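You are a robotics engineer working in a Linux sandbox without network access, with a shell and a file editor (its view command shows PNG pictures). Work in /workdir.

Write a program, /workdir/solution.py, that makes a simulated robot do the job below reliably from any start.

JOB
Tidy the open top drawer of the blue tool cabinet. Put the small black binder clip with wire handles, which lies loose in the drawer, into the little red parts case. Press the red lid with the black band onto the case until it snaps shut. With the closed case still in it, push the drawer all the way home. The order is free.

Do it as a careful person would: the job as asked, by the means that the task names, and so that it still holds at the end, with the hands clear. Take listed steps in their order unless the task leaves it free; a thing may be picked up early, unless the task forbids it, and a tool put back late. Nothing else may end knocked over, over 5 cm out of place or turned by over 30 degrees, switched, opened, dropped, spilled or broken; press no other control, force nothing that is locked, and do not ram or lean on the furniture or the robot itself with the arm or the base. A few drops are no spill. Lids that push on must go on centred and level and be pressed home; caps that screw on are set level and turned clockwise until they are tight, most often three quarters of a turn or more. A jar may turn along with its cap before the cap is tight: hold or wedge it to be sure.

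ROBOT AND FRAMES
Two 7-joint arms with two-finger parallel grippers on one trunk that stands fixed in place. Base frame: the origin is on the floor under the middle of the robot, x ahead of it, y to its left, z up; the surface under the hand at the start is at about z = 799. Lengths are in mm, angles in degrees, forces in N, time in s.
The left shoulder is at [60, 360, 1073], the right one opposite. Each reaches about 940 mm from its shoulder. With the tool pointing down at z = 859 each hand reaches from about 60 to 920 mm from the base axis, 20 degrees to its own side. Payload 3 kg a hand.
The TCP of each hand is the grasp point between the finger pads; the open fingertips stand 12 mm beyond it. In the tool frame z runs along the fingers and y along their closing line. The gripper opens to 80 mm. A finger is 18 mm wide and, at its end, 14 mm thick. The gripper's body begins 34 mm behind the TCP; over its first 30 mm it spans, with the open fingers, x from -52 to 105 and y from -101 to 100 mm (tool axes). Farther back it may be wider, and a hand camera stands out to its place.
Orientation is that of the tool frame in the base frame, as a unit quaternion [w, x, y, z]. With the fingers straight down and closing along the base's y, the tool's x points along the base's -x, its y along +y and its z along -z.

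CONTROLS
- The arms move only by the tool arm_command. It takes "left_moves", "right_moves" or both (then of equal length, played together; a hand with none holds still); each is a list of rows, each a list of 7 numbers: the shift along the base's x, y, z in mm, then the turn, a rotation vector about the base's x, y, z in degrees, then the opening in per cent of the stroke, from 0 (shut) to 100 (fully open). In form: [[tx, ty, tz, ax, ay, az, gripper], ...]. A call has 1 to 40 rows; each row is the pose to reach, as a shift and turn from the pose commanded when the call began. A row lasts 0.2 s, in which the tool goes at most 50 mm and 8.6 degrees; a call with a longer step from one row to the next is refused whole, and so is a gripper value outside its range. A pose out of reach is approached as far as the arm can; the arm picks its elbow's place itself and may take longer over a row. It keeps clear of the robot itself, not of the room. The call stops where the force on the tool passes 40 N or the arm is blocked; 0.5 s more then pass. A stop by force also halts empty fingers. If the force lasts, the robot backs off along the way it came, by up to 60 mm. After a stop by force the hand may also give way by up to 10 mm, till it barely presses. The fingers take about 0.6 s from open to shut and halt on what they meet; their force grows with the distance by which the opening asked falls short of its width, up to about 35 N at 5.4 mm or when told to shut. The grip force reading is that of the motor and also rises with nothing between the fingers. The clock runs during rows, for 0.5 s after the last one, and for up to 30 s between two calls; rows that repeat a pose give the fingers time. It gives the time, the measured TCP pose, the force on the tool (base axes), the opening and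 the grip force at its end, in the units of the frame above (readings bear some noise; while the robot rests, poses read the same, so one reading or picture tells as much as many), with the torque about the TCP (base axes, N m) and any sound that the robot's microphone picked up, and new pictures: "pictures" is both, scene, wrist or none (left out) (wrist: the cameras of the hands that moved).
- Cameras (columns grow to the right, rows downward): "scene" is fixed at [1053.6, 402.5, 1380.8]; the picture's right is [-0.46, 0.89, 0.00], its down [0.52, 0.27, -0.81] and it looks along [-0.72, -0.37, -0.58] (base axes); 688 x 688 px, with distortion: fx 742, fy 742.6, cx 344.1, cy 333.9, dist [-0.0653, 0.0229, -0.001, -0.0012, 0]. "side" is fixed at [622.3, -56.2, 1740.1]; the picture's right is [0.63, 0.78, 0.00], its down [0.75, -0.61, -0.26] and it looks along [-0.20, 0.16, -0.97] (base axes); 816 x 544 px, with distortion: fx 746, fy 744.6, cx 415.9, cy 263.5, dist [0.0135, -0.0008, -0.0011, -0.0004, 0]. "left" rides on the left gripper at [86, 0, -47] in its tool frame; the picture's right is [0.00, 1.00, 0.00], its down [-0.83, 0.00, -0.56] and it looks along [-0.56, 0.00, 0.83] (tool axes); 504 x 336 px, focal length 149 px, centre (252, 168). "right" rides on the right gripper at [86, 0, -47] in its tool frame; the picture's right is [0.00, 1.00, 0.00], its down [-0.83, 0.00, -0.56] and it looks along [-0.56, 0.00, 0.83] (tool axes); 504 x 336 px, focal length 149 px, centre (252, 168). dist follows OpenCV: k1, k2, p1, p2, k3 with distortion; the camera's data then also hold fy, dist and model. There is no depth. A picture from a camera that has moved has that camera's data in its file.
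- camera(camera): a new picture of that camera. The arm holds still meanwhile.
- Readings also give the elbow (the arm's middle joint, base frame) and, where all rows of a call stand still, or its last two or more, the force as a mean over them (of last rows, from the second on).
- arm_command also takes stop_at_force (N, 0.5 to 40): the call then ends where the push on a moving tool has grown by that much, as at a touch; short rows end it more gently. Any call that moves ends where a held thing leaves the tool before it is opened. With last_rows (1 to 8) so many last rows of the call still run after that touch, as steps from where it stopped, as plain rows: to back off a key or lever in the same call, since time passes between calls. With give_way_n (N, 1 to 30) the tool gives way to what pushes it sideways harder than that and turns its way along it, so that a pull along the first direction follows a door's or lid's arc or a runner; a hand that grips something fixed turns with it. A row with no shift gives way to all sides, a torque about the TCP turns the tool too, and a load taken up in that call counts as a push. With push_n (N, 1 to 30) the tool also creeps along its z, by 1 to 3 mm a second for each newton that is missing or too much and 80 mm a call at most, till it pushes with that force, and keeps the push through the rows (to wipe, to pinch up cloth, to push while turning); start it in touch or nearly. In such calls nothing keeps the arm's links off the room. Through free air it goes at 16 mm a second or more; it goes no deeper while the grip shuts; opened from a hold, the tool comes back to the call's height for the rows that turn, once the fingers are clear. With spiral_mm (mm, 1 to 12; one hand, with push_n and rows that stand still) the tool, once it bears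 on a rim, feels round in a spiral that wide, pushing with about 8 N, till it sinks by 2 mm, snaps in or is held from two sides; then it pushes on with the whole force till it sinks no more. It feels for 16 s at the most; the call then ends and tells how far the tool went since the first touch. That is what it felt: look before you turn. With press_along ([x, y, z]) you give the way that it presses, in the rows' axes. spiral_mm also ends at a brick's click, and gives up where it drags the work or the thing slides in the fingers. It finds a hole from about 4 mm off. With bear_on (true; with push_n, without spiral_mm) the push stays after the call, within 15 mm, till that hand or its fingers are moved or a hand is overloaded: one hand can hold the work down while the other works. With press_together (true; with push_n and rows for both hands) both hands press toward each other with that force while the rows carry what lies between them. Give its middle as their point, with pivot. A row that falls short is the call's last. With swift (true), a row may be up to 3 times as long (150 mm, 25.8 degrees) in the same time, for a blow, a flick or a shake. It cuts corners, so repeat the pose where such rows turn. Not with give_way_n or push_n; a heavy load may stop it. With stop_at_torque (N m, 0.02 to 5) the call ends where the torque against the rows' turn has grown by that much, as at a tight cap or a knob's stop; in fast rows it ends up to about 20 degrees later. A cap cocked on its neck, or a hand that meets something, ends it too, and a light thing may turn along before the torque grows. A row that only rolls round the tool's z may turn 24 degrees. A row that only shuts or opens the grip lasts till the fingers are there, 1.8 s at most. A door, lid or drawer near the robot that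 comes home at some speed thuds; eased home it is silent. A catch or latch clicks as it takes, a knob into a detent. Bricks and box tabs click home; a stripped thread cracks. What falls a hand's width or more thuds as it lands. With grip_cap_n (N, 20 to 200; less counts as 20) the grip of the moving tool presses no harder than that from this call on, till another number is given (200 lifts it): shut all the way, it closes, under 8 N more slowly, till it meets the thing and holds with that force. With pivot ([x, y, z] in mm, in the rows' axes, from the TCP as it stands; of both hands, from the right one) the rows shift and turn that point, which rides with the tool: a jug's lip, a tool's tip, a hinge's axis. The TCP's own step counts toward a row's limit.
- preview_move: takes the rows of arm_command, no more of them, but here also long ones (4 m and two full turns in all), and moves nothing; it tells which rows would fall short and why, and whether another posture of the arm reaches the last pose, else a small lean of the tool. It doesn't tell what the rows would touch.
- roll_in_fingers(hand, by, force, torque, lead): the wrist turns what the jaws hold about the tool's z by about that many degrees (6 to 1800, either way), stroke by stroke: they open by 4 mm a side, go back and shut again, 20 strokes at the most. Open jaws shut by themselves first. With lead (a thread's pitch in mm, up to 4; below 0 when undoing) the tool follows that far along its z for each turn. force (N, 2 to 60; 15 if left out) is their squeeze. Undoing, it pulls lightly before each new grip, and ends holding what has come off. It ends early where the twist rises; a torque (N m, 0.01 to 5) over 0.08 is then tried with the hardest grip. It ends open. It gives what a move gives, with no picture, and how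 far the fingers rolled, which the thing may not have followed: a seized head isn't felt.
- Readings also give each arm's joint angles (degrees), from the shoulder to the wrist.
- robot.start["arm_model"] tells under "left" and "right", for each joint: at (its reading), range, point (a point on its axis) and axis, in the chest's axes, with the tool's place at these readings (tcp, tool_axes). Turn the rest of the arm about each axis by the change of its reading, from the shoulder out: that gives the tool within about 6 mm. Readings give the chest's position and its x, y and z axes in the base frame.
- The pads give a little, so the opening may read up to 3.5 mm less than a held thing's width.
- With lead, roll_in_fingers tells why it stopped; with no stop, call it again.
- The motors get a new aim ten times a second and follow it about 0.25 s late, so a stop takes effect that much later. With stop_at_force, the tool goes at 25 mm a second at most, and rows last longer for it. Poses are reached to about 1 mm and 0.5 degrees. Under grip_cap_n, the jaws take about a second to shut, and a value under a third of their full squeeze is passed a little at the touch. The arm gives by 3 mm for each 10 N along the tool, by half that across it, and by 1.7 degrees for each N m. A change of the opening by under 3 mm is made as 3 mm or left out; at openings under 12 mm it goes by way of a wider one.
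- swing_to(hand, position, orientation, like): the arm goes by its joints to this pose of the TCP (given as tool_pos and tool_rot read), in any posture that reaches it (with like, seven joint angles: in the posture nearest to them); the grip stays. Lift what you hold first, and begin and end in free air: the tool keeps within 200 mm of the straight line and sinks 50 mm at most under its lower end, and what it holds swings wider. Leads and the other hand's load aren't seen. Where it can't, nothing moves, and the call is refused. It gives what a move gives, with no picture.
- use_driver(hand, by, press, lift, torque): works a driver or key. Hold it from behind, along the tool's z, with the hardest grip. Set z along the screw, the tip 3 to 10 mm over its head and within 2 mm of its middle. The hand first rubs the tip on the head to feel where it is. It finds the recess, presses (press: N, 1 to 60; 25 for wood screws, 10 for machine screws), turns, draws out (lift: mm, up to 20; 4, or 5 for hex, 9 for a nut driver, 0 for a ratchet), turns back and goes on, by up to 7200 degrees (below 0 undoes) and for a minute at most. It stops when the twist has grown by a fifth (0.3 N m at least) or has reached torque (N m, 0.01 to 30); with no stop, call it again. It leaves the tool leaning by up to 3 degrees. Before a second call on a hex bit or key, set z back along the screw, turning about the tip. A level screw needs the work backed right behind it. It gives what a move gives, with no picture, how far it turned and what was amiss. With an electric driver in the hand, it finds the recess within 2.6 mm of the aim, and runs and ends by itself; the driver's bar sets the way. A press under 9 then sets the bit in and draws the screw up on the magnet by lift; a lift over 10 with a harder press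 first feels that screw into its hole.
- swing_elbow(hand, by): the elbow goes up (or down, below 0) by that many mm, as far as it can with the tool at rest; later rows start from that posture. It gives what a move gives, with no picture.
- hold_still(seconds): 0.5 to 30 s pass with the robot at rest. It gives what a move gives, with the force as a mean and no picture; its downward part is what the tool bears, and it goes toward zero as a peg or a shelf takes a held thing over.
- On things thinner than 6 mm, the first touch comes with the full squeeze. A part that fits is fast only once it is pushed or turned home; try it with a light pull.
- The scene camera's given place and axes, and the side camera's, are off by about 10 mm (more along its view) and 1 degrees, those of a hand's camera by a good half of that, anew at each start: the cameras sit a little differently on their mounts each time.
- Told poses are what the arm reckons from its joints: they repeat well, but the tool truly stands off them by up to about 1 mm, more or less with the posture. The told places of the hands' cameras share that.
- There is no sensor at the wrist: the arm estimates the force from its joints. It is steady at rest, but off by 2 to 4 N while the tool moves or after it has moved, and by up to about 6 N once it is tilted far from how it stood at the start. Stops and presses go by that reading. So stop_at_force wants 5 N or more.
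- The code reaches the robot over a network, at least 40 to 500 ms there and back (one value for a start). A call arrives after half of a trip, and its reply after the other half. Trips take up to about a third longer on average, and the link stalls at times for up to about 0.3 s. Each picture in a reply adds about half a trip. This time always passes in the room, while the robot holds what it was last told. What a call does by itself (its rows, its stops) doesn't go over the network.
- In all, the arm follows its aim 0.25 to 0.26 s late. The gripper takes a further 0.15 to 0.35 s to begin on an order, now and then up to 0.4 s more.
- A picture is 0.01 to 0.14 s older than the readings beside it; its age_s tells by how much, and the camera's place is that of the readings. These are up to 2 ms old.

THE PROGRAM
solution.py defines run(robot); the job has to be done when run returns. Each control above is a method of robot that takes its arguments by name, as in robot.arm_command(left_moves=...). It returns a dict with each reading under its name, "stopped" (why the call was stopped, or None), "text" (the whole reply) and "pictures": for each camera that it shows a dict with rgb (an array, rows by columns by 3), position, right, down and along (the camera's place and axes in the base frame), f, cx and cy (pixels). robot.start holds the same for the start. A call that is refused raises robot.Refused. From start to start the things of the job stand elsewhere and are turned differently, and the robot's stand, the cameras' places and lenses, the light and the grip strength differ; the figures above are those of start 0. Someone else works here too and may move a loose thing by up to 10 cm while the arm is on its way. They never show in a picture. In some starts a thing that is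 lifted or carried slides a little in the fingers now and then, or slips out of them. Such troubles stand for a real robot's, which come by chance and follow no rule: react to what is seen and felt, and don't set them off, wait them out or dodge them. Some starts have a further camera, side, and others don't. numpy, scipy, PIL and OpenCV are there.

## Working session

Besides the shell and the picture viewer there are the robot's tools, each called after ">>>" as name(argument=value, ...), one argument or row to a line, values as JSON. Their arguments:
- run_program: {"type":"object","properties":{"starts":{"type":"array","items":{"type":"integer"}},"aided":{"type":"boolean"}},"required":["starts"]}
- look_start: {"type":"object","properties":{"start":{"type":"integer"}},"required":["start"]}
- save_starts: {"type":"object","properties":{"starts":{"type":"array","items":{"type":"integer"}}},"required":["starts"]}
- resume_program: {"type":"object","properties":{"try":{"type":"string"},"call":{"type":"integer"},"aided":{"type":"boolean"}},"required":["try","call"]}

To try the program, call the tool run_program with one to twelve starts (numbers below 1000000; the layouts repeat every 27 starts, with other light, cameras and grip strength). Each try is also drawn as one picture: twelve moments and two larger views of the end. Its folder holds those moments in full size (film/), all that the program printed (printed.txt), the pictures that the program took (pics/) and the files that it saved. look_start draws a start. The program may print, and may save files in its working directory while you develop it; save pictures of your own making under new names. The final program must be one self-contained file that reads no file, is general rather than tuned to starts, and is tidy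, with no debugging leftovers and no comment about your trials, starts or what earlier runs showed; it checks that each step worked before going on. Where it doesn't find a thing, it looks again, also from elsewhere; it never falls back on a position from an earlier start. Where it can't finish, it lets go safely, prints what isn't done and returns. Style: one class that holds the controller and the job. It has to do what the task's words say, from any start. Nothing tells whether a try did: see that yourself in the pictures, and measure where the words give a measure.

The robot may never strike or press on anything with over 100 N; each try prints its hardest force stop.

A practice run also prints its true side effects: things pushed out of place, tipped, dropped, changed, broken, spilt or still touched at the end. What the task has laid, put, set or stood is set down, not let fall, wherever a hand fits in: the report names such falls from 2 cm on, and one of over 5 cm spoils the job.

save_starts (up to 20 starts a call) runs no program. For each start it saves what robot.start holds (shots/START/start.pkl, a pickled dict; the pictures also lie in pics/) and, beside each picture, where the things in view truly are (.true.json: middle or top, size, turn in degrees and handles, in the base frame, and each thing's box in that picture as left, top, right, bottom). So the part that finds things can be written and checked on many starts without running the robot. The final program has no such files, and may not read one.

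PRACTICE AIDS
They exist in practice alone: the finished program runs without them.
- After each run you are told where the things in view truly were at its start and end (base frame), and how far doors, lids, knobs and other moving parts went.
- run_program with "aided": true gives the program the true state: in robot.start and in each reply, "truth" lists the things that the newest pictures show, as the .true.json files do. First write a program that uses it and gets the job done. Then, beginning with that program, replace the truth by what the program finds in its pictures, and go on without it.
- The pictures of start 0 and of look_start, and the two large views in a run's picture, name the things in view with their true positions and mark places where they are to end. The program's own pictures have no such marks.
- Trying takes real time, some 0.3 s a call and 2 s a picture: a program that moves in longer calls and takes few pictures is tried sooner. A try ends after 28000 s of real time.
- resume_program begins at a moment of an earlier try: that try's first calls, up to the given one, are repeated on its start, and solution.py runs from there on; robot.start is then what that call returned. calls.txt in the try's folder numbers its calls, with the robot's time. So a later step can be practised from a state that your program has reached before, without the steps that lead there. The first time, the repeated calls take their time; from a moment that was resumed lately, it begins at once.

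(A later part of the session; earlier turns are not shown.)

```bash
cd /workdir; cat dev/part_1_robot.py
```

```text
    # ------------------------------------------------------------------ the robot's shape

    def finger_balls(self, opening, side):
        """Balls (x, y, z, radius) in the tool frame that outline one finger."""
        levels = ((10, 14), (2, 14), (-6, 16), (-14, 21), (-22, 25), (-32, 28))
        return np.array([(x, side * (opening / 2 + y), z, 2)
                         for z, thickness in levels for x in (-7, 7) for y in (2, thickness - 2)])

    @staticmethod
    def hand_parts():
        """Balls in the tool frame that outline the palm, its block, the camera and the flange."""
        across, upward = np.linspace(-97, 96, 14), np.linspace(-41, -120, 7)
        palm = [(x * (1 + (-41 - z) / 120), y, z, 6) for x in (-14, 14) for y in across for z in upward
                if y in across[[0, -1]] or z in upward[[0, 3, -1]]]
        block = [(-48, y, z, 5) for y in (-14, 0, 14) for z in (-48, -63, -78)]
        camera = [(x, y, z, 5) for y in (-9, 9) for x, z in ((92, -48), (105, -57), (97, -71), (83, -62))]
        stalk = [(x, 0, z, 8) for x, z in ((72, -70), (58, -78), (44, -86))]
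        flange = [(0, 0, z, r) for z, r in ((-100, 36), (-130, 46), (-165, 47), (-200, 48), (-225, 47))]
        flange += [(34 * np.cos(angle), 34 * np.sin(angle), -254, 15) for angle in np.arange(10) * np.pi / 5]
        return [np.array(part, float) for part in (palm, block, camera + stalk, flange)]

    def chain(self, hand, joints):
        """Joint points, joint axes, TCP and tool axes at these joint angles."""
        arm = self.arms[hand]
        steps = Rotation.from_rotvec(arm.axis * (joints - arm.at)[:, None], degrees=True).as_matrix()
        turn, shift = np.eye(3), np.zeros(3)
        points, axes = np.empty((7, 3)), np.empty((7, 3))
        for i, step in enumerate(steps):
            points[i], axes[i] = turn @ arm.point[i] + shift, turn @ arm.axis[i]
            turn = turn @ step
            shift = points[i] - turn @ arm.point[i]
        return points, axes, turn @ arm.tcp + shift, turn @ arm.tool_axes.T

    def arm_balls(self, hand, joints):
        """Balls in the base frame that outline the arm from the shoulder to the wrist."""
        points, axes, tcp, tool = self.chain(hand, joints)
        shoulder, upper, elbow, wrist = points[1:5]
        back, aside = axes[4] * np.sign(axes[4] @ (elbow - wrist)), -self.SIDE[hand] * axes[5]
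        head = tcp - 207 * tool[:, 2]
        balls = [(shoulder + share * (upper - shoulder), 68) for share in (0.25, 0.5, 0.75)]
        balls += [(elbow + out * axes[3], 62) for out in (-55, 0, 55)]
        balls += [(wrist + far * back + out * aside, radius) for far, out, radius in (
            (300, 0, 62), (250, 0, 62), (200, 20, 60), (150, 65, 38), (105, 85, 38), (60, 90, 42),
            (0, 85, 52), (0, 40, 52), (0, -5, 52))]
        balls += [((wrist + head) / 2 + 15 * aside, 52), (head + 25 * aside, 46)]
        return np.array([(*centre, radius) for centre, radius in balls])

    def follow(self, hand, joints, poses):
        """The joint angles that the arm passes along the poses; None if it cannot follow them."""
        low, high = self.arms[hand].range.T + [[8], [-8]]
        low[3] = 40
        slack = np.array([0, 1, 0, 1, 1, 1, 1])
        low, high = np.minimum(low, joints - slack), np.maximum(high, joints + slack)

        def solve(matrix):
            step = np.degrees(matrix.T @ np.linalg.solve(matrix @ matrix.T + 1e-5 * np.eye(6), error))
            return step, (joints + step >= low) & (joints + step <= high)

        track = []
        for pose, goal in zip(poses, self.tool_axes(poses)):
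            points, axes, tcp, tool = self.chain(hand, joints)
            error = np.r_[(pose[:3] - tcp) / 1000, np.cross(tool.T, goal.T).sum(0) / 2]
            jacobian = np.r_[np.cross(axes, (tcp - points) / 1000).T, axes.T]
            step, within = solve(jacobian)
            # A shoulder joint at its stop leaves its share to the others.
            if within.sum() == 6 and within[0] != within[2]:
                step, within = solve(jacobian * within)
            if (abs(step) > self.JOINT_STEPS).any() or not within.all():
                return None
            joints = joints + step
            track.append(joints)
        return track

    def room_around(self, balls, boxes):
        """For each set of balls, the least distance from the boxes."""
        room = np.full(balls.shape[:-2], 999.0)
        corners = np.array(list(product(*zip(balls.min((0, 1))[:3], balls.max((0, 1))[:3]))))
        for box in boxes:
            local = self.into_frame(box[0], corners)
            if (local.min(0) - box[2]).max() < 100 and (box[1] - local.max(0)).max() < 100:
                room = np.minimum(room, (self.distance(balls[..., :3], box) - balls[..., 3]).min(-1))
        return room

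    def hand_room(self, poses, opening, touch=(), load=None, boxes=None):
        """Free room round the hand at each pose; fingers and load may meet the boxes named in touch."""
        poses = np.atleast_2d(poses)
        boxes = boxes or self.obstacles()
        axes = self.tool_axes(poses)

        def placed(balls):
            centres = balls[:, :3] @ axes.transpose(0, 2, 1) + poses[:, None, :3]
            return np.dstack([centres, np.broadcast_to(balls[:, 3], centres.shape[:2])])

        tips = [self.finger_balls(opening, side) for side in (-1, 1)] + ([] if load is None else [load])
        others = [box for name, box in boxes.items() if name not in touch]
        return np.minimum(self.room_around(placed(np.vstack(self.hand_parts())), boxes.values()),
                          self.room_around(placed(np.vstack(tips)), others))

    def arm_room(self, hand, track, boxes=None):
        balls = np.array([self.arm_balls(hand, joints) for joints in track])
        return self.room_around(balls, (boxes or self.obstacles()).values())

    # ------------------------------------------------------------------ planning

    @staticmethod
    def between(stops, step=15.0, turn=5.0):
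        """Poses from the first stop on through the others, at most a step and a turn apart."""
        poses = []
        for start, end in zip(stops, stops[1:]):
            change = end - start
            count = np.ceil(max(np.linalg.norm(change[:3]) / step, np.linalg.norm(change[3:]) / turn, 1))
            poses += [start + change * i / count for i in range(1, int(count) + 1)]
        return np.array(poses)

    def detours(self, pose):
        """Ways out from a pose into the free air over the drawer, the shortest first."""
        u, v, z = self.into_frame(self.drawer, pose[:3])

        def inward(to_u, height, upright):
            spot = self.from_frame(self.drawer, (to_u, np.clip(v, -170, 170), max(z, height)))
            return np.r_[spot, pose[3], pose[4:] * (1 - upright)]

        middle = self.face / 2
        back = pose - np.r_[70 * self.tool_axes(pose)[:, 2], 0, 0, 0]
        return [[], [inward(middle, 885, 1)], [self.raised(pose, max(985 - z, 30))], [back],
                [back, inward(middle, 940, 1)], [inward(middle - 40, 1010, 1)], [inward(20, 1060, 0.5)],
                [np.r_[self.from_frame(self.drawer, (u - 90, v, max(z, 1010))), pose[3:]]]]

    def route(self, hand, goal, opening, load=None, onward=()):
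        """Stops that bring the hand to the goal clear of everything, such that it can go onward."""
        start, joints = self.arms[hand].pose, self.joints(hand)
        boxes = self.obstacles()
        direct = self.follow(hand, joints, self.between([start, goal, *onward]))
        if direct is not None and self.arm_room(hand, direct[-1:])[0] < 0:
            return None
        need = min(self.TRAVEL_MARGIN, self.hand_room([start, goal], opening, load=load).min() - 1)
        arm_need = min(self.ARM_MARGIN, self.arm_room(hand, [joints])[0] - 1)

        def clear(*stops):
            if len(stops) < 2:
                return True
            return self.hand_room(self.between(stops), opening, load=load, boxes=boxes).min() >= need

        if direct is not None and clear(start, goal) and self.arm_room(hand, direct).min() >= arm_need:
            return [goal]
        outs = [way for way in self.detours(start) if clear(start, *way)]
        ins = [way[::-1] for way in self.detours(goal) if clear(goal, *way)]
        routes = [[start, *out, *back, goal] for out, back in product(outs, ins)][1:]
        routes.sort(key=lambda stops: np.linalg.norm(np.diff(stops, axis=0)[:, :3], axis=1).sum())
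        for stops in islice((stops for stops in routes if clear(*stops)), 2 if direct is None else 6):
            track = self.follow(hand, joints, self.between([*stops, *onward]))
            if track is not None and self.arm_room(hand, track, boxes).min() >= arm_need:
                return stops[1:]
        return None

    def aimed(self, hand, pose):
        """The pose with the yaw that the wrist can reach, and a measure of how awkward it is."""
        head, shoulder = pose[:3] - 207 * self.tool_axes(pose)[:, 2], self.arms[hand].point[1]
        reach = head - shoulder
        bearing = np.degrees(np.arctan2(reach[1], reach[0]))
        twist = self.wrap(pose[3] - bearing + 45)
        stretch = np.linalg.norm(reach)
        awkward = max(abs(twist) - 120, 0) * 0.6 + max(stretch - 680, 300 - stretch, 0) * 0.25
        if abs(twist) > 168 or stretch > 800 or np.linalg.norm(head - shoulder * (1, -1, 1)) < 280:
            awkward = np.inf
        return np.r_[pose[:3], bearing - 45 + twist, pose[4:]], awkward

    def plans(self, options, touch=(), hands=HANDS, load=None, rise=0.0, tries=30):
        """Feasible plans for the options, the best first.

        An option has a pose, an opening and a cost, and may have poses to go onward through. Its
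        plan adds the hand, the hover pose that lies rise away from it and the route to there.
        """
        unmoved = {name: box for name, box in self.obstacles().items() if name not in touch or name == "floor"}
        ranked = []
        for opening in {option.opening for option in options}:
            group = [option for option in options if option.opening == opening]
            poses = np.array([option.pose for option in group])
            rooms = self.hand_room(poses, opening, touch, load)
            going = (rooms >= self.MARGIN) & [hasattr(option, "onward") for option in group]
            if going.any():
                ends = poses[going] + [option.onward[-1] for option in compress(group, going)]
                rooms[going] = np.minimum(rooms[going], self.hand_room(ends, opening, touch, load, unmoved))
            for option, room in zip(group, rooms):
                for hand in hands if room >= self.MARGIN else ():
                    pose, awkward = self.aimed(hand, option.pose)
                    arm = self.arms[hand]
                    cost = (option.cost + awkward + 2.0 * max(16 - room, 0) + 10 * arm.parked
                            + 0.02 * abs(pose[3] - arm.pose[3]))
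                    if np.isfinite(cost):
                        ranked.append((cost, hand, pose, option))
        for cost, hand, pose, option in sorted(ranked, key=itemgetter(0))[:tries]:
            onward = [pose + change for change in getattr(option, "onward", ())]
            if onward and self.hand_room(self.between([pose, *onward], step=8), option.opening, touch, load,
                                         unmoved).min() < self.MARGIN - 0.5:
                continue
            for way in (np.array([0, 0, 1.0]), -self.tool_axes(pose)[:, 2]):
                hover = pose + np.r_[way * rise / way[2], 0, 0, 0]
                path = self.between([hover, pose], step=8)
                if self.hand_room(path, option.opening, touch, load).min() >= self.MARGIN - 0.5:
                    stops = self.route(hand, hover, option.opening, load, [pose, *onward])
                    if stops is not None:
                        yield SimpleNamespace(**vars(option) | dict(hand=hand, pose=pose, hover=hover, stops=stops,
                                                                    touch=touch))
                    break

    def best(self, options, **how):
        return next(self.plans(options, **how), None)

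    # ------------------------------------------------------------------ moving

    def joints(self, hand):
        return np.array(self.reading[hand + "_joint angles"], float)

    def gap(self, hand):
        return self.reading[hand + "_grip_width"]

    def measured(self, hand):
        w, x, y, z = self.reading[hand + "_tool_rot"]
        turn = Rotation.from_matrix(Rotation.from_quat([x, y, z, w]).as_matrix() * [-1, 1, -1])
        yaw, roll, pitch = turn.as_euler("ZXY", degrees=True)
        known = self.arms[hand].pose[3]
        return np.r_[self.reading[hand + "_tool_pos"], known + self.wrap(yaw - known), pitch, roll]

    def note(self, reading):
        self.reading = reading
        self.sounds += [line for line in reading["text"].splitlines() if line.startswith("heard")]

    def heard(self, sound):
        return any(sound in line for line in self.sounds)

    def slide(self, hand, goal, step=40.0, rest=0, **limits):
        """Move straight to the goal. Tells whether the move ran to its end."""
        arm = self.arms[hand]
        poses = self.between([arm.pose, goal], step, turn=7.0)
        poses = np.vstack([poses] + [goal] * rest)
        for first in range(0, len(poses), 24):
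            part = poses[first:first + 24]
            turns = Rotation.from_matrix(self.tool_axes(part) @ self.tool_axes(arm.pose).T)
            grip = np.full(len(part), np.clip(100 * arm.opening / self.STROKE, 0, 100))
            rows = np.c_[part[:, :3] - arm.pose[:3], turns.as_rotvec(degrees=True), grip]
            self.note(self.robot.arm_command(**{hand + "_moves": rows.tolist()}, **limits))
            arm.pose, arm.parked = part[-1], False
            if self.reading["stopped"]:
                arm.pose = self.measured(hand)
                return False
        return True

    def move(self, hand, goal, step=40.0, **limits):
        """Move straight through free air; anything in the way is a setback."""
        if not self.slide(hand, goal, step, **limits):
            raise RuntimeError(f"the {hand} hand was stopped: {self.reading['stopped']}")
        error = self.measured(hand) - goal
        if np.linalg.norm(error[:3]) > 6 or abs(error[3:]).max() > 3:
            self.arms[hand].pose = self.measured(hand)
            raise RuntimeError(f"the {hand} hand fell short of its goal")

    def travel(self, hand, stops):
        """Pass through planned stops, slowly where there is little room."""
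        arm = self.arms[hand]
        for goal in stops:
            if abs(goal - arm.pose).max() > 0.3:
                room = self.hand_room(self.between([arm.pose, goal]), arm.opening, load=arm.load).min()
                self.move(hand, goal, np.clip(room, 15, 20 if arm.load is not None else 40))

    def set_grip(self, hand, opening, **limits):
        arm = self.arms[hand]
        if arm.opening != opening:
            arm.opening = opening
            self.slide(hand, arm.pose, rest=2, **limits)

    def park(self, hand):
        """Take the hand out of the way, to its own side of the robot, and leave its elbow high."""
        side = self.SIDE[hand]
        if self.arms[hand].parked:
            return
        for (x, y, z), turn in product(self.PARKING, (0, -60, 60)):
            goal = np.array([x, side * y, z, side * 30 - 20 + turn, 0, 0], float)
            stops = self.route(hand, goal, self.arms[hand].opening)
            if stops is not None:
                self.travel(hand, stops)
                if abs(self.joints(hand)[2]) > 20:
                    self.note(self.robot.swing_elbow(hand=hand, by=200))
                self.arms[hand].parked = True
                return
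        raise RuntimeError(f"no clear way to park the {hand} hand")

    def approach(self, plan):
        """Bring the plan's hand to its hover pose, with the other hand out of the way."""
        self.park(self.OTHER[plan.hand])
        if self.arms[plan.hand].load is None:
            self.arms[plan.hand].opening = plan.opening
        self.travel(plan.hand, plan.stops)
```

```bash
cd /workdir; sed -n 1,380p dev/part_3_job.py
```

```text
    # ------------------------------------------------------------------ ways to take hold

    def tip_pose(self, point, yaw, pitch):
        """Pose whose pads flank the point, with the lowest corner of the fingertips at its height."""
        sin, cos = np.sin(np.radians(pitch)), np.cos(np.radians(pitch))
        back = self.turned((6 * sin, 0, self.TIP * cos + self.FINGER_HALF_WIDTH * abs(sin)), yaw)
        return np.r_[point + back, yaw, pitch, 0]

    @staticmethod
    def lean_cost(pitch):
        return 0.5 * pitch if pitch > 0 else -0.8 * pitch

    def grips(self, name, place):
        """Options for gripping a thing, with the width that the jaws should then read."""
        if name == "clip":
            spot, width = self.CLIP_GRIPS[self.stance]
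            spots = [(spot, 90 + skew, width, width + 26, abs(skew)) for skew in (0, -15, 15)]
            pitches = (0, 10, 20, 30, -10, -20)
        elif name == "lid":
            spots = [((0, 0, 3), 0, 52, opening, cost) for opening, cost in ((76, 0), (66, 10))]
            pitches = (0, 10, 20, -10)
        else:
            spots = [((x, 0, 22), 0, 50, 70, abs(x) / 3) for x in (0, -25, 25)]
            if not self.done["lid"]:
                spots += [((x, 0, 27), 90, 3, 22, 15) for x in (-43.5, 43.5)]
                spots += [((x, y, 27), 0, 3, 20, 25) for x in (0, -22, 22) for y in (-23.5, 23.5)]
            pitches = (0, 15, 30, 42, -15, -25)
        return [SimpleNamespace(pose=self.tip_pose(self.from_frame(place, spot), place[3] + yaw + flip, pitch),
                                opening=opening, width=width, cost=cost + self.lean_cost(pitch))
                for (spot, yaw, width, opening, cost), flip, pitch in product(spots, (0, 180), pitches)]

    def load_balls(self, name, place, pose):
        """Balls in the tool frame that outline a thing at its place, held with this pose."""
        low, high = self.outline(name)
        points = np.array(list(product(*map(np.linspace, low, high, (5, 4, 2)))))
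        return np.c_[(self.from_frame(place, points) - pose[:3]) @ self.tool_axes(pose), np.zeros(len(points))]

    def carried(self, pose, place, to):
        """The pose that takes a thing, held with the given pose, from its place to another."""
        return np.r_[self.from_frame(to, self.into_frame(place, pose[:3])), pose[3] + to[3] - place[3], pose[4:]]

    def deliveries(self, name, grip, place, case):
        """Options for bringing the clip or the lid, held as in grip, to the mouth of the case."""
        if name == "lid":
            poses = [self.carried(grip.pose, place, case + (0, 0, self.RIM, flip)) for flip in (0, 180)]
        else:
            ahead = np.sign(self.into_frame(grip.pose[:4], place[:3])[0])
            spot = (ahead * (self.CLIP_BODY_Y - 3), 0, self.RIM + 2.5)
            poses = [self.tip_pose(self.from_frame(case + (0, 0, 0, flip), spot), case[3] + flip, grip.pose[4])
                     for flip in (0, 180)]
        return [SimpleNamespace(pose=pose, opening=grip.width + 12, cost=0) for pose in poses]

    def plan_delivery(self, name, grip, place):
        with self.supposing(name, None):
            return self.best(self.deliveries(name, grip, place, self.things["case"]), touch=("case",),
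                             hands=(grip.hand,), load=self.load_balls(name, place, grip.pose), rise=28)

    def plan_grips(self, name, hands=HANDS):
        place, boxes = self.things[name], self.obstacles()
        support = min(boxes.keys() - {name}, key=lambda other: self.distance(place[:3], boxes[other]))
        return self.plans(self.grips(name, place), touch=(name, support), hands=hands, rise=65)

    def plan_transfer(self, name):
        """A grip on the clip or the lid from which it can also be brought to the case."""
        place = self.things[name]
        for grip in islice(self.plan_grips(name), 10):
            if self.plan_delivery(name, grip, place):
                return grip
        return None

    # ------------------------------------------------------------------ handling

    def close_in(self, name, plan):
        """Come down over a thing in two stages, looking at it. Gives the pose for where it lies now."""
        planned = self.things[name]
        self.approach(plan)
        pose = plan.pose
        for share in (1.0, 0.45):
            self.travel(plan.hand, [pose + share * (plan.hover - plan.pose)])
            place = self.confirm(name, self.look(plan.hand))
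            place[3] = planned[3] + self.wrap(place[3] - planned[3], 360 if name == "clip" else 180)
            pose = self.carried(plan.pose, planned, place)
            if abs(place - planned).max() > 12 or self.hand_room(pose, plan.opening, plan.touch)[0] < self.MARGIN - 2:
                self.travel(plan.hand, [plan.hover])
                raise RuntimeError(f"the {name} does not lie where it was expected")
        self.set_grip(plan.hand, plan.opening)
        self.touched |= name == "clip"
        return pose

    def pick_up(self, name, grip, lift):
        """Grip a thing and lift it. Gives the place that it was taken from."""
        hand = grip.hand
        way = grip.hover - grip.pose
        grip.pose = self.close_in(name, grip)
        place = self.things.pop(name)
        if self.slide(hand, grip.pose, stop_at_force=8):
            self.set_grip(hand, 0)
        if not -4 < self.gap(hand) - grip.width < 3 or self.gap(hand) < 0.7:
            self.set_grip(hand, grip.opening)
            self.move(hand, grip.pose + way, 15)
            raise RuntimeError(f"the {name} was not gripped properly")
        self.held = (name, grip, place)
        self.lifted |= name == "clip"
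        self.arms[hand].load = self.load_balls(name, place, grip.pose)
        self.move(hand, grip.pose + way * lift / way[2], 12)
        self.check_load(name, grip)
        return place

    def check_load(self, name, grip):
        if abs(self.gap(grip.hand) - grip.width) > 4 or self.gap(grip.hand) < 0.7:
            raise RuntimeError(f"the {name} has slipped out of the fingers")

    def let_go(self, hand, opening, way):
        self.set_grip(hand, opening)
        if self.gap(hand) < opening - 8:
            self.set_grip(hand, max(self.gap(hand) - 4, 0))
        self.arms[hand].load = None
        self.move(hand, self.arms[hand].pose + way, 15)

    def put_down(self, name, grip, place, room=4):
        """Set a held thing down where it was taken from, or on the nearest floor with this much room."""
        shifts = self.turned(list(product(range(-120, 121, 30), range(-120, 121, 30), [0])), self.drawer[3])
        places = np.array([np.r_[place[:2] + shift[:2], self.FLOOR, place[3]] for shift in shifts])
        free = self.room_for(name, places) > room
        plan = self.plan_set_down(name, grip, place, places[free], np.linalg.norm(shifts[free], axis=1))
        if plan is None:
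            raise RuntimeError(f"there is no way to put the {name} down")
        self.set_down(plan)

    def plan_set_down(self, name, grip, start, places, costs):
        options = [SimpleNamespace(pose=self.carried(grip.pose, start, place), opening=grip.opening, cost=cost)
                   for place, cost in zip(places, costs)]
        with self.supposing(name, None):
            return self.best(options, touch=("floor",), hands=(grip.hand,),
                             load=self.load_balls(name, start, grip.pose), rise=22)

    def set_down(self, plan):
        self.approach(plan)
        self.slide(plan.hand, plan.pose, stop_at_force=6)
        self.let_go(plan.hand, plan.opening, (plan.hover - plan.pose) * 2.5)

    def plan_peek(self, plan):
        """A stop beside a plan's hover pose, from where the load does not hide what lies under it."""
        shifts = [np.r_[self.turned(shift, plan.pose[3]), 0, 0, 0]
                  for shift in ((65, 0, 6), (45, 40, 6), (45, -40, 6), (0, 60, 6), (0, -60, 6), (35, 0, 12))]
        options = [SimpleNamespace(pose=plan.hover + shift, opening=plan.opening, cost=8 * rank,
                                   onward=[-shift, plan.pose - plan.hover - shift])
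                   for rank, shift in enumerate(shifts)]
        return self.best(options, touch=plan.touch, hands=(plan.hand,), load=self.arms[plan.hand].load)

    def bring_to_case(self, name, grip, place):
        """Carry the held thing to near the case's mouth, following the case if it is moved. Gives plan and view."""
        for _ in range(3):
            planned = self.things["case"]
            plan = self.plan_delivery(name, grip, place)
            if plan is None:
                break
            self.approach(self.plan_peek(plan) or plan)
            self.check_load(name, grip)
            view = self.look(grip.hand)
            case = self.confirm("case", view)
            case[3] = planned[3] + self.wrap(case[3] - planned[3], 180)
            if abs(case - planned).max() < 5:
                plan.pose, plan.hover = (self.carried(pose, planned, case) for pose in (plan.pose, plan.hover))
                return plan, view
        raise RuntimeError(f"the case cannot be reached with the {name} in hand")

    def room_for(self, name, places):
        """For each of a thing's possible places, its distance from the walls and the other things."""
        low, high = self.outline(name)
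        points = np.array(list(product(np.linspace(low[0], high[0], 5), np.linspace(low[1], high[1], 4), [6])))
        points = self.from_frame(np.asarray(places)[:, None], points)
        boxes = [box for key, box in self.obstacles().items() if key not in (name, "floor")]
        return self.room_around(np.dstack([points, np.zeros(points.shape[:2])]), boxes)

    def free_shifts(self, name):
        """Shifts that would take a thing to open floor near the case, the best first."""
        place = self.things[name]
        case_v = self.into_frame(self.drawer, self.things["case"][:3])[1]
        goal = self.from_frame(self.drawer, (self.face / 2, np.clip(case_v, -150, 150), 0))
        now = min(self.room_for(name, [place])[0], 4)

        def demerit(shift):
            rooms = self.room_for(name, [place + np.r_[share * shift, 0] for share in np.linspace(0.1, 1, 10)])
            u, v, _ = self.into_frame(self.drawer, place[:3] + shift)
            cramped = max(abs(u - self.face / 2) - 35, 0) + max(abs(v) - 180, 0) + max(35 - rooms[-1], 0)
            return (cramped + 0.25 * np.linalg.norm((place[:3] + shift - goal)[:2])
                    + 0.2 * np.linalg.norm(shift) + 20 * max(now - rooms.min(), 0))

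        return sorted((self.turned((length, 0, 0), self.drawer[3] + bearing)
                       for length in (40, 70, 100, 130) for bearing in range(0, 360, 20)), key=demerit)[:16:2]

    def pinches(self, place):
        """Options for pinching the clip. Along its length the jaws halt early, or its wedge would shoot out."""
        points = np.vstack([points for points, *_ in self.clip_lines(self.stance, 2)])
        anchors = np.array([(0, 0, 34), (0, 0, 2)] if self.stance == "standing" else [(0, 19, 1.5), (0, -15, 1.5)])
        options = []
        for anchor, yaw in product(anchors, range(0, 360, 10)):
            local = self.turned(points - anchor, -yaw)
            span = local[abs(local[:, 0]) < 15, 1]
            point = anchor + self.turned((0, (span.min() + span.max()) / 2, 0), yaw)
            skew, across = abs(self.wrap(yaw, 90)), abs(self.wrap(yaw, 180)) > 45
            options += [SimpleNamespace(pose=self.tip_pose(self.from_frame(place, point), place[3] + yaw, pitch),
                                        opening=min(np.ceil(np.ptp(span) / 10) * 10 + 20, self.STROKE),
                                        pinch=0 if across else np.ptp(span) - 6,
                                        cost=(skew if across else 35 + 2 * skew) + 0.6 * self.lean_cost(pitch))
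                        for pitch in self.LEANS]
        return options

    def fingertips(self, point, cost):
        """Options for bringing the shut fingertips, or one open finger's tip, down to a point."""
        options = []
        for yaw, pitch, side in product(range(0, 360, 15), self.LEANS, (0, -1, 1)):
            pose = np.r_[point, self.drawer[3] + yaw, pitch, 0]
            tip = (-self.FINGER_HALF_WIDTH * np.sign(pitch), side * (self.STROKE + self.FINGER_THICKNESS) / 2, self.TIP)
            pose[:3] -= self.tool_axes(pose) @ tip
            options.append(SimpleNamespace(pose=pose, opening=self.STROKE * abs(side), pinch=None,
                                           cost=cost + 0.6 * self.lean_cost(pitch) + 12 * abs(side)))
        return options

    def presses(self, name, place):
        """Options for setting a fingertip on top of a thing that lies flat."""
        if name == "clip":
            spots = [((0, 14, 6), 0), ((0, 1, 8), 8), ((0, -12, 11), 18)]
            spots += [((side * x, y, z), cost) for side in (-1, 1)
                      for x, y, z, cost in ((6, -14, 12, 30), (7, -1, 8, 30), (6, 10, 6, 45), (6, 23, 5, 45))]
        else:
            top = self.size[name][2]
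            spots = [((x, y, top), abs(x) + abs(y)) for x, y in ((0, 0), (0, -10), (0, 10), (-24, 0), (24, 0))]
        return [option for spot, cost in spots for option in self.fingertips(self.from_frame(place, spot), 30 + cost)]

    def rakes(self, place, shift):
        """Options for a fingertip on the rim of the clip's body, such that it catches the ridge along the shift."""
        spots = self.from_frame(place, [(side * x, y, 0) for side in (-1, 1)
                                        for x in range(10, 23, 3) for y in range(-22, -3, 3)])
        way = np.outer(np.arange(0, 16, 3), shift / np.linalg.norm(shift))
        options = []
        for tip in self.fingertips(np.zeros(3), 0):
            edge = np.outer(np.linspace(-5, 5, 5), self.tool_axes(tip.pose)[:, 1])
            x, y, _ = self.into_frame(place, spots[:, None, None] + way[:, None] + edge).T
            tops = ((abs(x) < 16) * np.interp(y, *self.CLIP_BACK, left=0, right=0)).max(0)
            options += [SimpleNamespace(pose=tip.pose + np.r_[spot + (0, 0, rest), 0, 0, 0], opening=tip.opening,
                                        pinch=None, cost=tip.cost - 10 * climb)
                        for spot, rest, climb in zip(spots, tops[0], tops.max(0) - tops[0]) if rest and climb > 1.5]
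        return options

    def wipe(self, hand, shift):
        """Bear lightly on what lies under the fingertip and draw it along, until the tip slips off to the floor."""
        arm, bearing = self.arms[hand], dict(push_n=6, press_along=[0, 0, -1])
        floor = self.tip_pose(np.array([0, 0, self.FLOOR]), 0, arm.pose[4])[2]
        self.slide(hand, arm.pose, rest=6, **bearing)
        for goal in self.between([arm.pose, arm.pose + shift], step=25):
            if self.measured(hand)[2] < floor + 2.5 or not self.slide(hand, goal, 5, **bearing):
                break
        self.slide(hand, self.raised(arm.pose, 10))
        arm.pose = self.measured(hand)

    def plan_drag(self, name, options, shifts):
        """A plan for the first of the shifts that one of the options allows."""
        for shift in shifts:
            for option in options:
                option.onward = [np.r_[shift, 0, 0, 0]]
            plan = self.best(options, touch=(name, "floor"), rise=65, tries=12)
            if plan is not None:
                return plan
        return None

    def drag(self, name, options, shifts):
        """Move a thing over the floor, pinched or under a fingertip. Tells whether there was a way to try."""
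        plan = self.plan_drag(name, options, shifts)
        if plan is None:
            return False
        hand, arm, shift = plan.hand, self.arms[plan.hand], plan.onward[0]
        pose = self.close_in(name, plan)
        del self.things[name]
        if self.slide(hand, self.raised(pose, 12 if plan.pinch is None else 5), stop_at_force=8):
            self.slide(hand, self.raised(pose, -5), 2, stop_at_force=5)
            if plan.pinch is None:
                self.wipe(hand, shift)
            else:
                self.slide(hand, self.raised(arm.pose, 0.7))
                self.set_grip(hand, plan.pinch, grip_cap_n=20)
                if self.gap(hand) > 2:
                    self.slide(hand, self.raised(arm.pose + shift, 3), 10, stop_at_force=15)
                self.set_grip(hand, plan.opening, grip_cap_n=200)
        self.withdraw(hand)
        return True

    def draw_out(self, name):
        """Draw the clip or the lid to open floor, in a new way each time."""
        place = self.things[name]
        options = self.pinches(place) if name == "clip" else []
        if name == "lid" or self.stance == "lying":
            options += self.presses(name, place)
        for option in options:
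            option.cost += self.chance.uniform(0, min(15 * self.draws, 60))
        self.draws += 1
        shifts = self.free_shifts(name)
        if not (self.drag(name, options, shifts) or name == "clip" and self.stance == "lying"
                and any(self.drag(name, self.rakes(place, shift), [shift]) for shift in shifts)):
            if np.linalg.norm((self.things["case"] - place)[:2]) > 170:
                del self.things[name]
                raise RuntimeError(f"no hand can get at the {name}")
            self.shift_case(away_from=place)

    def slide_off(self, place):
        """Draw a lid that leans on something toward open floor, so that it comes to lie flat."""
        place[2] = self.FLOOR
        with self.supposing("lid", place):
            plan = self.plan_drag("lid", self.presses("lid", place), self.free_shifts("lid"))
        if plan is not None:
            self.approach(plan)
            self.set_grip(plan.hand, plan.opening)
            self.things.pop("case")
            self.slide(plan.hand, plan.pose, 2, stop_at_force=5)
            self.wipe(plan.hand, plan.onward[0])
            self.withdraw(plan.hand)

    def lay_down(self):
        """Tip over a clip that stands on its spine or on its side; where it is cramped, draw it out first."""
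        place = self.things["clip"]
        aim, thin = ((0, 0, 40), 90) if self.stance == "standing" else ((0, -15, 26), 0)
        options = []
        for skew, flip, behind in product((0, -25, 25, -50, 50), (0, 180), (32, 22)):
            way = self.turned((1, 0, 0), place[3] + thin + skew + flip)
            room = self.room_for("clip", [place + np.r_[45 * way, 0]])[0]
            cost = abs(skew) + 2 * max(50 - room, 0) + 2 * (32 - behind)
            for option in self.fingertips(self.from_frame(place, aim) - behind * way, cost):
                option.onward = [np.r_[(behind + 30) * way, 0, 0, 0]]
                options.append(option)
        plan = self.best(options, touch=("clip",), rise=45)
        if plan is None:
            self.draw_out("clip")
        elif plan.cost < 45 or not self.drag("clip", self.pinches(place), self.free_shifts("clip")):
            self.stroke("clip", plan)

    def sweep(self, side):
        """Pass the fingertips closely over the case, from one end to its middle, to fell what sticks out."""
        case = self.things["case"]
        way = np.r_[self.turned((-72 * side, 0, 0), case[3]), 0, 0, 0]
        point = self.from_frame(case, (70 * side, 0, self.RIM + 4))
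        plan = self.best([SimpleNamespace(pose=self.tip_pose(point, case[3] + yaw, pitch), opening=0, onward=[way],
                                          cost=yaw % 180 / 9 + self.lean_cost(pitch))
                          for yaw, pitch in product(range(0, 360, 45), (0, 15, -15))], touch=("case",), rise=35)
        if plan is not None:
            self.approach(plan)
            self.set_grip(plan.hand, 0)
            self.move(plan.hand, plan.pose, stop_at_force=8)
            self.slide(plan.hand, plan.pose + way, 6)
            self.withdraw(plan.hand, 35)

    def fish_out(self):
        """Take a clip that stands upright in the case by its wires, and set it on the floor."""
        self.jammed = True
        grip = next(self.plan_grips("clip"), None)
        if grip is None:
            del self.things["clip"]
            raise RuntimeError("the clip stands upright in the case")
        self.put_down("clip", grip, self.pick_up("clip", grip, 55), room=55)
        self.jammed = False

    def stroke(self, name, plan):
        """Lower the fingertips beside or into a thing and move it along with them."""
        pose, way = self.close_in(name, plan), plan.onward[0]
        del self.things[name]
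        if self.slide(plan.hand, pose, stop_at_force=8):
            self.slide(plan.hand, pose + way, 6)
            self.slide(plan.hand, self.arms[plan.hand].pose - 7 * way / np.linalg.norm(way))
        self.withdraw(plan.hand, 60)

    def withdraw(self, hand, height=55.0):
        """Lift the hand clear of the things on the floor, by the roomier of two ways."""
        arm = self.arms[hand]
        goals = [self.raised(arm.pose, height), arm.pose - np.r_[height * self.tool_axes(arm.pose)[:, 2], 0, 0, 0]]
        rooms = self.hand_room(goals, arm.opening, boxes=self.furniture())
        self.move(hand, goals[int(rooms[0] < min(rooms[1], self.MARGIN))], 15)

    def roomy_places(self, away_from):
        """Places for the case at which the lid can be put on, those nearest to its home first."""
        home = self.home_of_case()
```

```bash
cd /workdir; sed -n 380,710p dev/part_3_job.py
```

```text
        home = self.home_of_case()
        places = np.array([home + np.r_[self.turned((du, dv, 0), self.drawer[3]), turn] for du, dv, turn in product(
            range(-168, 169, 12), range(-240, 241, 12), (0, -10, 10, -20, 20))])
        u, v, _ = self.into_frame(self.drawer, places[:, :3]).T
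        cost = np.linalg.norm(places[:, :2] - home[:2], axis=1) + 1.2 * abs(places[:, 3] - home[3])
        inside = (abs(u - self.face / 2) < 105) & (abs(v) < 230)
        if away_from is not None:
            now = np.linalg.norm((self.things["case"] - away_from)[:2])
            inside &= np.linalg.norm((places - away_from)[:, :2], axis=1) > now + 60
        places = places[inside][np.argsort(cost[inside])]
        places = places[self.room_for("case", places) > 24]
        with self.supposing("clip", None):
            grips = [grip for hand in self.HANDS for grip in islice(self.plan_grips("lid", (hand,)), 2)]
        tried = []
        for place in places:
            if len(tried) < 25 and all(abs(place - other).max() > 18 for other in tried):
                hands = self.hands_with_room(place)
                tried += [place] if hands else []
                with self.supposing("case", place):
                    fits = any(self.plan_delivery("lid", grip, self.things["lid"])
                               for grip in grips if grip.hand in hands)
                if fits:
                    yield place

    def hands_with_room(self, case):
        """The hands that would have ample room and reach over the case at this place."""
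        top = self.from_frame(case, (0, 0, self.RIM + 3))
        poses = np.array([self.tip_pose(top, case[3] + flip, pitch) for flip in (0, 180) for pitch in (0, 10, 20, -10)])
        roomy = poses[self.hand_room(poses, 66, boxes=self.furniture()) > 12]
        return [hand for hand in self.HANDS if any(self.aimed(hand, pose)[1] < 20 for pose in roomy)]

    def carry_case(self, places, costs):
        """Set the case down at the cheapest of the places that a hand can bring it to. Tells whether there was one."""
        start = self.things["case"]
        places = [np.r_[place[:3], start[3] + self.wrap(place[3] - start[3], 180)] for place in places]
        plans = [(grip, self.plan_set_down("case", grip, start, places, costs))
                 for grip in islice(self.plan_grips("case"), 6 if places else 0)]
        grips = sorted(((grip.cost / 2 + plan.cost, grip) for grip, plan in plans if plan), key=itemgetter(0))
        if grips:
            grip = grips[0][1]
            plan = self.plan_set_down("case", grip, self.pick_up("case", grip, 22), places, costs)
            if plan is None:
                raise RuntimeError("there is no way to set the case down")
            self.set_down(plan)
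        return bool(grips)

    def shift_case(self, away_from=None):
        """Set the case down where the lid can be put on; if it cannot be gripped, hook it out first."""
        places = list(islice(self.roomy_places(away_from), 5))
        if not self.carry_case(places, 15 * np.arange(len(places))):
            self.hook_case()

    def hook_case(self):
        """Draw the case toward open floor with the shut fingertips inside it."""
        case = self.things["case"]
        for shift in self.free_shifts("case"):
            way = np.r_[shift * (min(np.linalg.norm(shift), 50) + 18) / np.linalg.norm(shift), 0, 0, 0]
            options = [SimpleNamespace(pose=self.tip_pose(self.from_frame(case, (x, 0, 26)),
                                                          self.drawer[3] + yaw, pitch),
                                       opening=0, onward=[way], cost=abs(x) + self.lean_cost(pitch))
                       for x, yaw, pitch in product((0, -20, 20), range(0, 360, 15), (0, 15, 30, -15))]
            plan = self.best(options, touch=("case",), rise=45, tries=12)
            if plan is not None:
                self.stroke("case", plan)
                return
        raise RuntimeError("there is no way to move the case to a place with more room")

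    def home_of_case(self):
        return np.r_[self.from_frame(self.drawer, self.case_home[:3]), self.drawer[3] + self.case_home[3]]

    def return_case(self):
        """Bring the shut case back to where it stood at first: carried if a hand has room there, else drawn."""
        case, home = self.things["case"], self.home_of_case()
        home[:3] -= self.turned((self.JOLT, 0, 0), self.drawer[3])
        off, twist = np.linalg.norm((home - case)[:2]), abs(self.wrap(home[3] - case[3], 180))
        self.done["case"] = bool(off < 35 and twist < 23)
        if self.done["case"]:
            return
        places = home + np.array(list(product(range(-96, 97, 8), range(-96, 97, 8), [0], (0, -9, 9, -18, 18))))
        places = places[self.room_for("case", places) > 4]
        gaps = np.linalg.norm((places - home)[:, :2], axis=1)
        costs = gaps + abs(places[:, 3] - home[3]) / 2
        near, nearer = gaps < 30, gaps < (off - 12 if twist < 23 else 96)
        ends = [home[:3] + self.turned((radius, 0, 0), bearing)
                for radius, bearings in ((0, [0]), (16, range(0, 360, 90)), (28, range(0, 360, 45)))
                for bearing in bearings]
        shifts = [end - case[:3] for end in ends if self.room_for("case", [np.r_[end, case[3]]])[0] > 4]
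        if not (self.carry_case(places[near], costs[near]) or self.make_way("case")
                or twist < 23 and self.drag("case", self.presses("case", case), shifts)
                or self.carry_case(places[nearer], costs[nearer])):
            self.done["case"] = bool(off < 44 and twist < 28)
            if not self.done["case"]:
                raise RuntimeError("the case cannot be brought back to its place")

    @contextmanager
    def supposing(self, name, place):
        """Plan for a while as if a thing stood at another place, or were away."""
        things = self.things
        self.things = {key: value for key, value in (things | {name: place}).items() if value is not None}
        try:
            yield
        finally:
            self.things = things

    # ------------------------------------------------------------------ the job

    def open_wider(self):
        """Draw the drawer further out, with the shut fingertips behind its front. Tells whether it could."""
        gain, slack = self.WIDEST - self.face, 10
        way = np.r_[self.turned((-gain - slack, 0, 0), self.drawer[3]), 0, 0, 0]
        options = [SimpleNamespace(pose=np.r_[self.from_frame(self.drawer, (self.FINGER_HALF_WIDTH + slack, v, 908)),
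                                              self.drawer[3] + yaw, 0, 0], opening=0, cost=abs(v) / 10, onward=[way])
                   for v, yaw in product(range(-240, 241, 60), (0, 180))]
        plan = self.best(options, touch=("front wall", "panel", "handle"), rise=55) if gain > 15 else None
        if plan is None:
            return False
        self.approach(plan)
        self.set_grip(plan.hand, 0)
        self.move(plan.hand, plan.pose, 15, stop_at_force=8)
        self.slide(plan.hand, plan.pose + way, 3, stop_at_force=25)
        self.note_slide(slack - np.linalg.norm((self.measured(plan.hand) - plan.pose)[:2]))
        self.move(plan.hand, self.arms[plan.hand].pose - way * slack / (gain + slack))
        self.withdraw(plan.hand)
        self.look_around()
        return True

    def make_way(self, *names):
        """Open the drawer wider if one of these things lies near the cabinet. Tells whether it did."""
        rearmost = max(self.into_frame(self.drawer, self.things[name][:3])[0] for name in names)
        return rearmost > self.face - 90 and self.open_wider()

    def prepare_case(self):
        """See to it that the lid can be taken and brought to the case. Gives that grip, if it can."""
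        with self.supposing("clip", None):
            grip = self.plan_transfer("lid")
            within_reach = grip or next(self.plan_grips("lid"), None)
        if grip is None and not self.make_way("lid", "case"):
            if within_reach:
                self.shift_case()
            else:
                self.draw_out("lid")
        return grip

    def stow_clip(self):
        if self.prepare_case() is None:
            return
        grip = None if self.stance == "standing" else self.plan_transfer("clip")
        if grip is None:
            if not self.make_way("clip", "case"):
                self.draw_out("clip") if self.stance == "lying" else self.lay_down()
            return
        plan, _ = self.bring_to_case("clip", grip, self.pick_up("clip", grip, 55))
        self.move(grip.hand, plan.hover, 15)
        self.slide(grip.hand, plan.pose, stop_at_force=6)
        if self.measured(grip.hand)[2] - plan.pose[2] > 5:
            self.move(grip.hand, plan.hover, 15)
            raise RuntimeError("the clip does not go into the case")
        self.let_go(grip.hand, plan.opening, (plan.hover - plan.pose) * 1.5)

    def fit_lid(self):
        grip = self.prepare_case()
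        if grip is None:
            return
        hand = grip.hand
        place = self.pick_up("lid", grip, 55 if self.things["lid"][2] == self.FLOOR else 28)
        early = 0
        for nudge in ((0, 0), (0, 0), (2, 0), (-2, 0), (0, 2), (0, -2)):
            plan, view = self.bring_to_case("lid", grip, place)
            seat = self.seat_pose(view, hand, grip, place) + np.r_[self.turned((*nudge, 0), plan.pose[3]), 0, 0, 0]
            if not self.lower_lid(hand, seat):
                early += 1
            elif self.press_home(hand):
                self.snapped = True
                self.let_go(hand, plan.opening, (plan.hover - plan.pose) * 1.5)
                return
            self.move(hand, self.raised(self.arms[hand].pose, 28), 10)
            if early == 2:
                break
        self.jammed, self.done["clip"] = True, False
        raise RuntimeError("the lid does not snap on; the clip may be in its way")

    def check_lid(self):
        """After the snap: see that the lid sits on the case, which from then on counts as one thing with it."""
        self.find("lid", self.close_views(self.things["case"][:3] + (0, 0, self.RIM), 1, 8))
        if self.things["lid"][2] > self.FLOOR:
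            self.things["case"] = self.things.pop("lid") - (0, 0, self.RIM, 0)
            self.size["case"] = np.add(self.SIZE["lid"], (0, 0, self.RIM))
            self.done["lid"] = True
        self.snapped = False

    def lower_lid(self, hand, seat):
        """Lower the lid until it touches. Tells whether it came down as far as its seat."""
        arm = self.arms[hand]
        near = self.raised(seat, 5)
        self.move(hand, self.raised(seat, 22), 15)
        self.sounds.clear()
        if self.slide(hand, near, 3, stop_at_force=6):
            self.slide(hand, arm.pose + near - self.measured(hand))
            self.slide(hand, self.raised(arm.pose, -14), 2, stop_at_force=5)
        return self.measured(hand)[2] < near[2]

    def press_home(self, hand):
        """Press the lid harder step by step. Tells whether it snapped."""
        arm, touch = self.arms[hand], self.measured(hand)
        for _ in range(10):
            drift = np.r_[(self.measured(hand) - touch)[:2], 0, 0, 0, 0]
            if not self.slide(hand, self.raised(arm.pose - drift, -3), 1.5, rest=2) or self.heard("snap"):
                break
        self.slide(hand, self.raised(self.measured(hand), 0.5), 5)
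        return self.heard("snap")

    def plan_push(self, stroke, travel):
        """A plan for pushing the drawer's handle, with the lean that the hand takes on before it nears the oven."""
        front = self.DRAWER["handle"][0][0]
        cabinet = {name: box for name, box in self.furniture().items() if name in self.CABINET}
        options = [SimpleNamespace(pose=np.r_[self.from_frame(self.drawer, (front - 32, v, 921)),
                                              self.drawer[3] + yaw, sign * first, 0],
                                   lean=np.r_[0, 0, 0, 0, sign * (last - first), 0], opening=0,
                                   cost=abs(v) / 8 + abs(last - 22) + abs(last - first) / 2 + yaw / 12)
                   for v, (yaw, sign), (first, last) in product(
                       range(-240, 241, 80), ((0, -1), (180, 1)),
                       ((22, 22), (15, 15), (32, 32), (0, 22), (0, 15), (-15, 15), (-15, 22)))]
        for plan in self.plans(options, rise=50, tries=120):
            path = self.between([plan.pose, plan.pose + stroke * 40,
                                 plan.pose + plan.lean + stroke * max(travel / 2, 41),
                                 plan.pose + plan.lean + stroke * (travel + 22)])
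            track = self.follow(plan.hand, self.joints(plan.hand),
                                np.vstack([self.between([self.arms[plan.hand].pose, *plan.stops, plan.pose]), path]))
            if (track is not None and self.hand_room(path, 0, boxes=cabinet).min() > self.MARGIN
                    and self.arm_room(plan.hand, track[-len(path):], cabinet).min() > self.ARM_MARGIN):
                return plan
        raise RuntimeError("no hand can push the drawer home")

    def shut_drawer(self):
        """Push the drawer home by its handle, after a last look at the case."""
        stroke = np.r_[self.turned((1, 0, 0), self.drawer[3]), 0, 0, 0]
        travel = self.face - self.DRAWER["panel"][0][0]
        plan = self.plan_push(stroke, travel)
        hand, leaning = plan.hand, plan.pose + plan.lean
        self.approach(plan)
        self.move(hand, plan.pose, 15)
        self.done["case"] = False
        self.check_red_things(self.look_around())
        self.done["case"] = True
        lead = (self.finger_balls(0, 1)[:, :3] @ self.tool_axes(leaning).T @ stroke[:3]).max() + 2
        home = leaning + stroke * (travel + 32 - lead)
        for goal, step in ((plan.pose + stroke * 40, 5), (leaning + stroke * travel / 2, 12),
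                           (home - stroke * 45, 12), (home - stroke * 8, 4)):
            if ((goal - self.arms[hand].pose) @ stroke > 0 and (home - goal) @ stroke > 7
                    and not self.slide(hand, goal, step)):
                break
        self.slide(hand, home + stroke * 5, 2, stop_at_force=10)
        short = (home - self.measured(hand)) @ stroke
        self.move(hand, self.arms[hand].pose - stroke * 60, 15)
        self.note_slide(travel - max(short, 0))
        self.things.clear()
        self.done["drawer"] = bool(short < 4)

    def free_hands(self):
        """Put down whatever is still held, lift the hands clear of the loose things and unwind the shoulders."""
        for hand, arm in self.arms.items():
            if arm.load is not None:
                self.note(self.robot.hold_still(seconds=1))
                if self.gap(hand) > 0.7:
                    self.put_down(*self.held)
                arm.load = None
            if arm.pose[2] < self.FLOOR + 60:
                self.withdraw(hand, self.FLOOR + 70 - arm.pose[2])
            if abs(self.joints(hand)[[0, 2]]).max() > 110:
                with suppress(RuntimeError):
                    self.park(hand)

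    def take_stock(self):
        """Find again whatever has been handled, or has moved."""
        if self.snapped:
            self.check_lid()
        if "case" not in self.things and not self.done["case"]:
            self.find("case")
        if "lid" not in self.things and not self.done["lid"]:
            self.find("lid")
        if "clip" not in self.things and not self.done["clip"]:
            if self.jammed:
                self.sweep(1)
                self.sweep(-1)
                self.jammed = False
            if not (self.lifted and self.look_into_case()):
                self.find("clip")

    def step(self):
        """Do the next thing that the job needs."""
        if self.case_home is None:
            self.survey()
        self.free_hands()
        self.take_stock()
        if not self.done["clip"]:
            upright_in_case = self.stance == "standing" and self.things["clip"][2] > self.FLOOR
            self.fish_out() if upright_in_case else self.stow_clip()
        elif not self.done["lid"]:
            self.fit_lid()
        elif not self.done["case"]:
            self.return_case()
        else:
            self.shut_drawer()

    def give_up(self):
        """Let go of whatever is held and take the hands away, as far as that can be done."""
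        with suppress(*self.troubles):
            self.free_hands()
            for hand in self.HANDS:
                self.park(hand)

    def run(self):
        setbacks = Counter()
        for _ in range(50):
            try:
                self.step()
            except self.troubles as setback:
                print("Setback:", setback)
                setbacks[str(setback)] += 1
            if self.done["drawer"] or max(setbacks.values(), default=0) > 4:
                break
        if not self.done["drawer"]:
            self.give_up()
        undone = [words for key, words in self.GOALS.items() if not self.done[key]]
        print("Not done: " + ", ".join(undone) if undone else "The job is done.")


def run(robot):
    DrawerTidier(robot).run()
```

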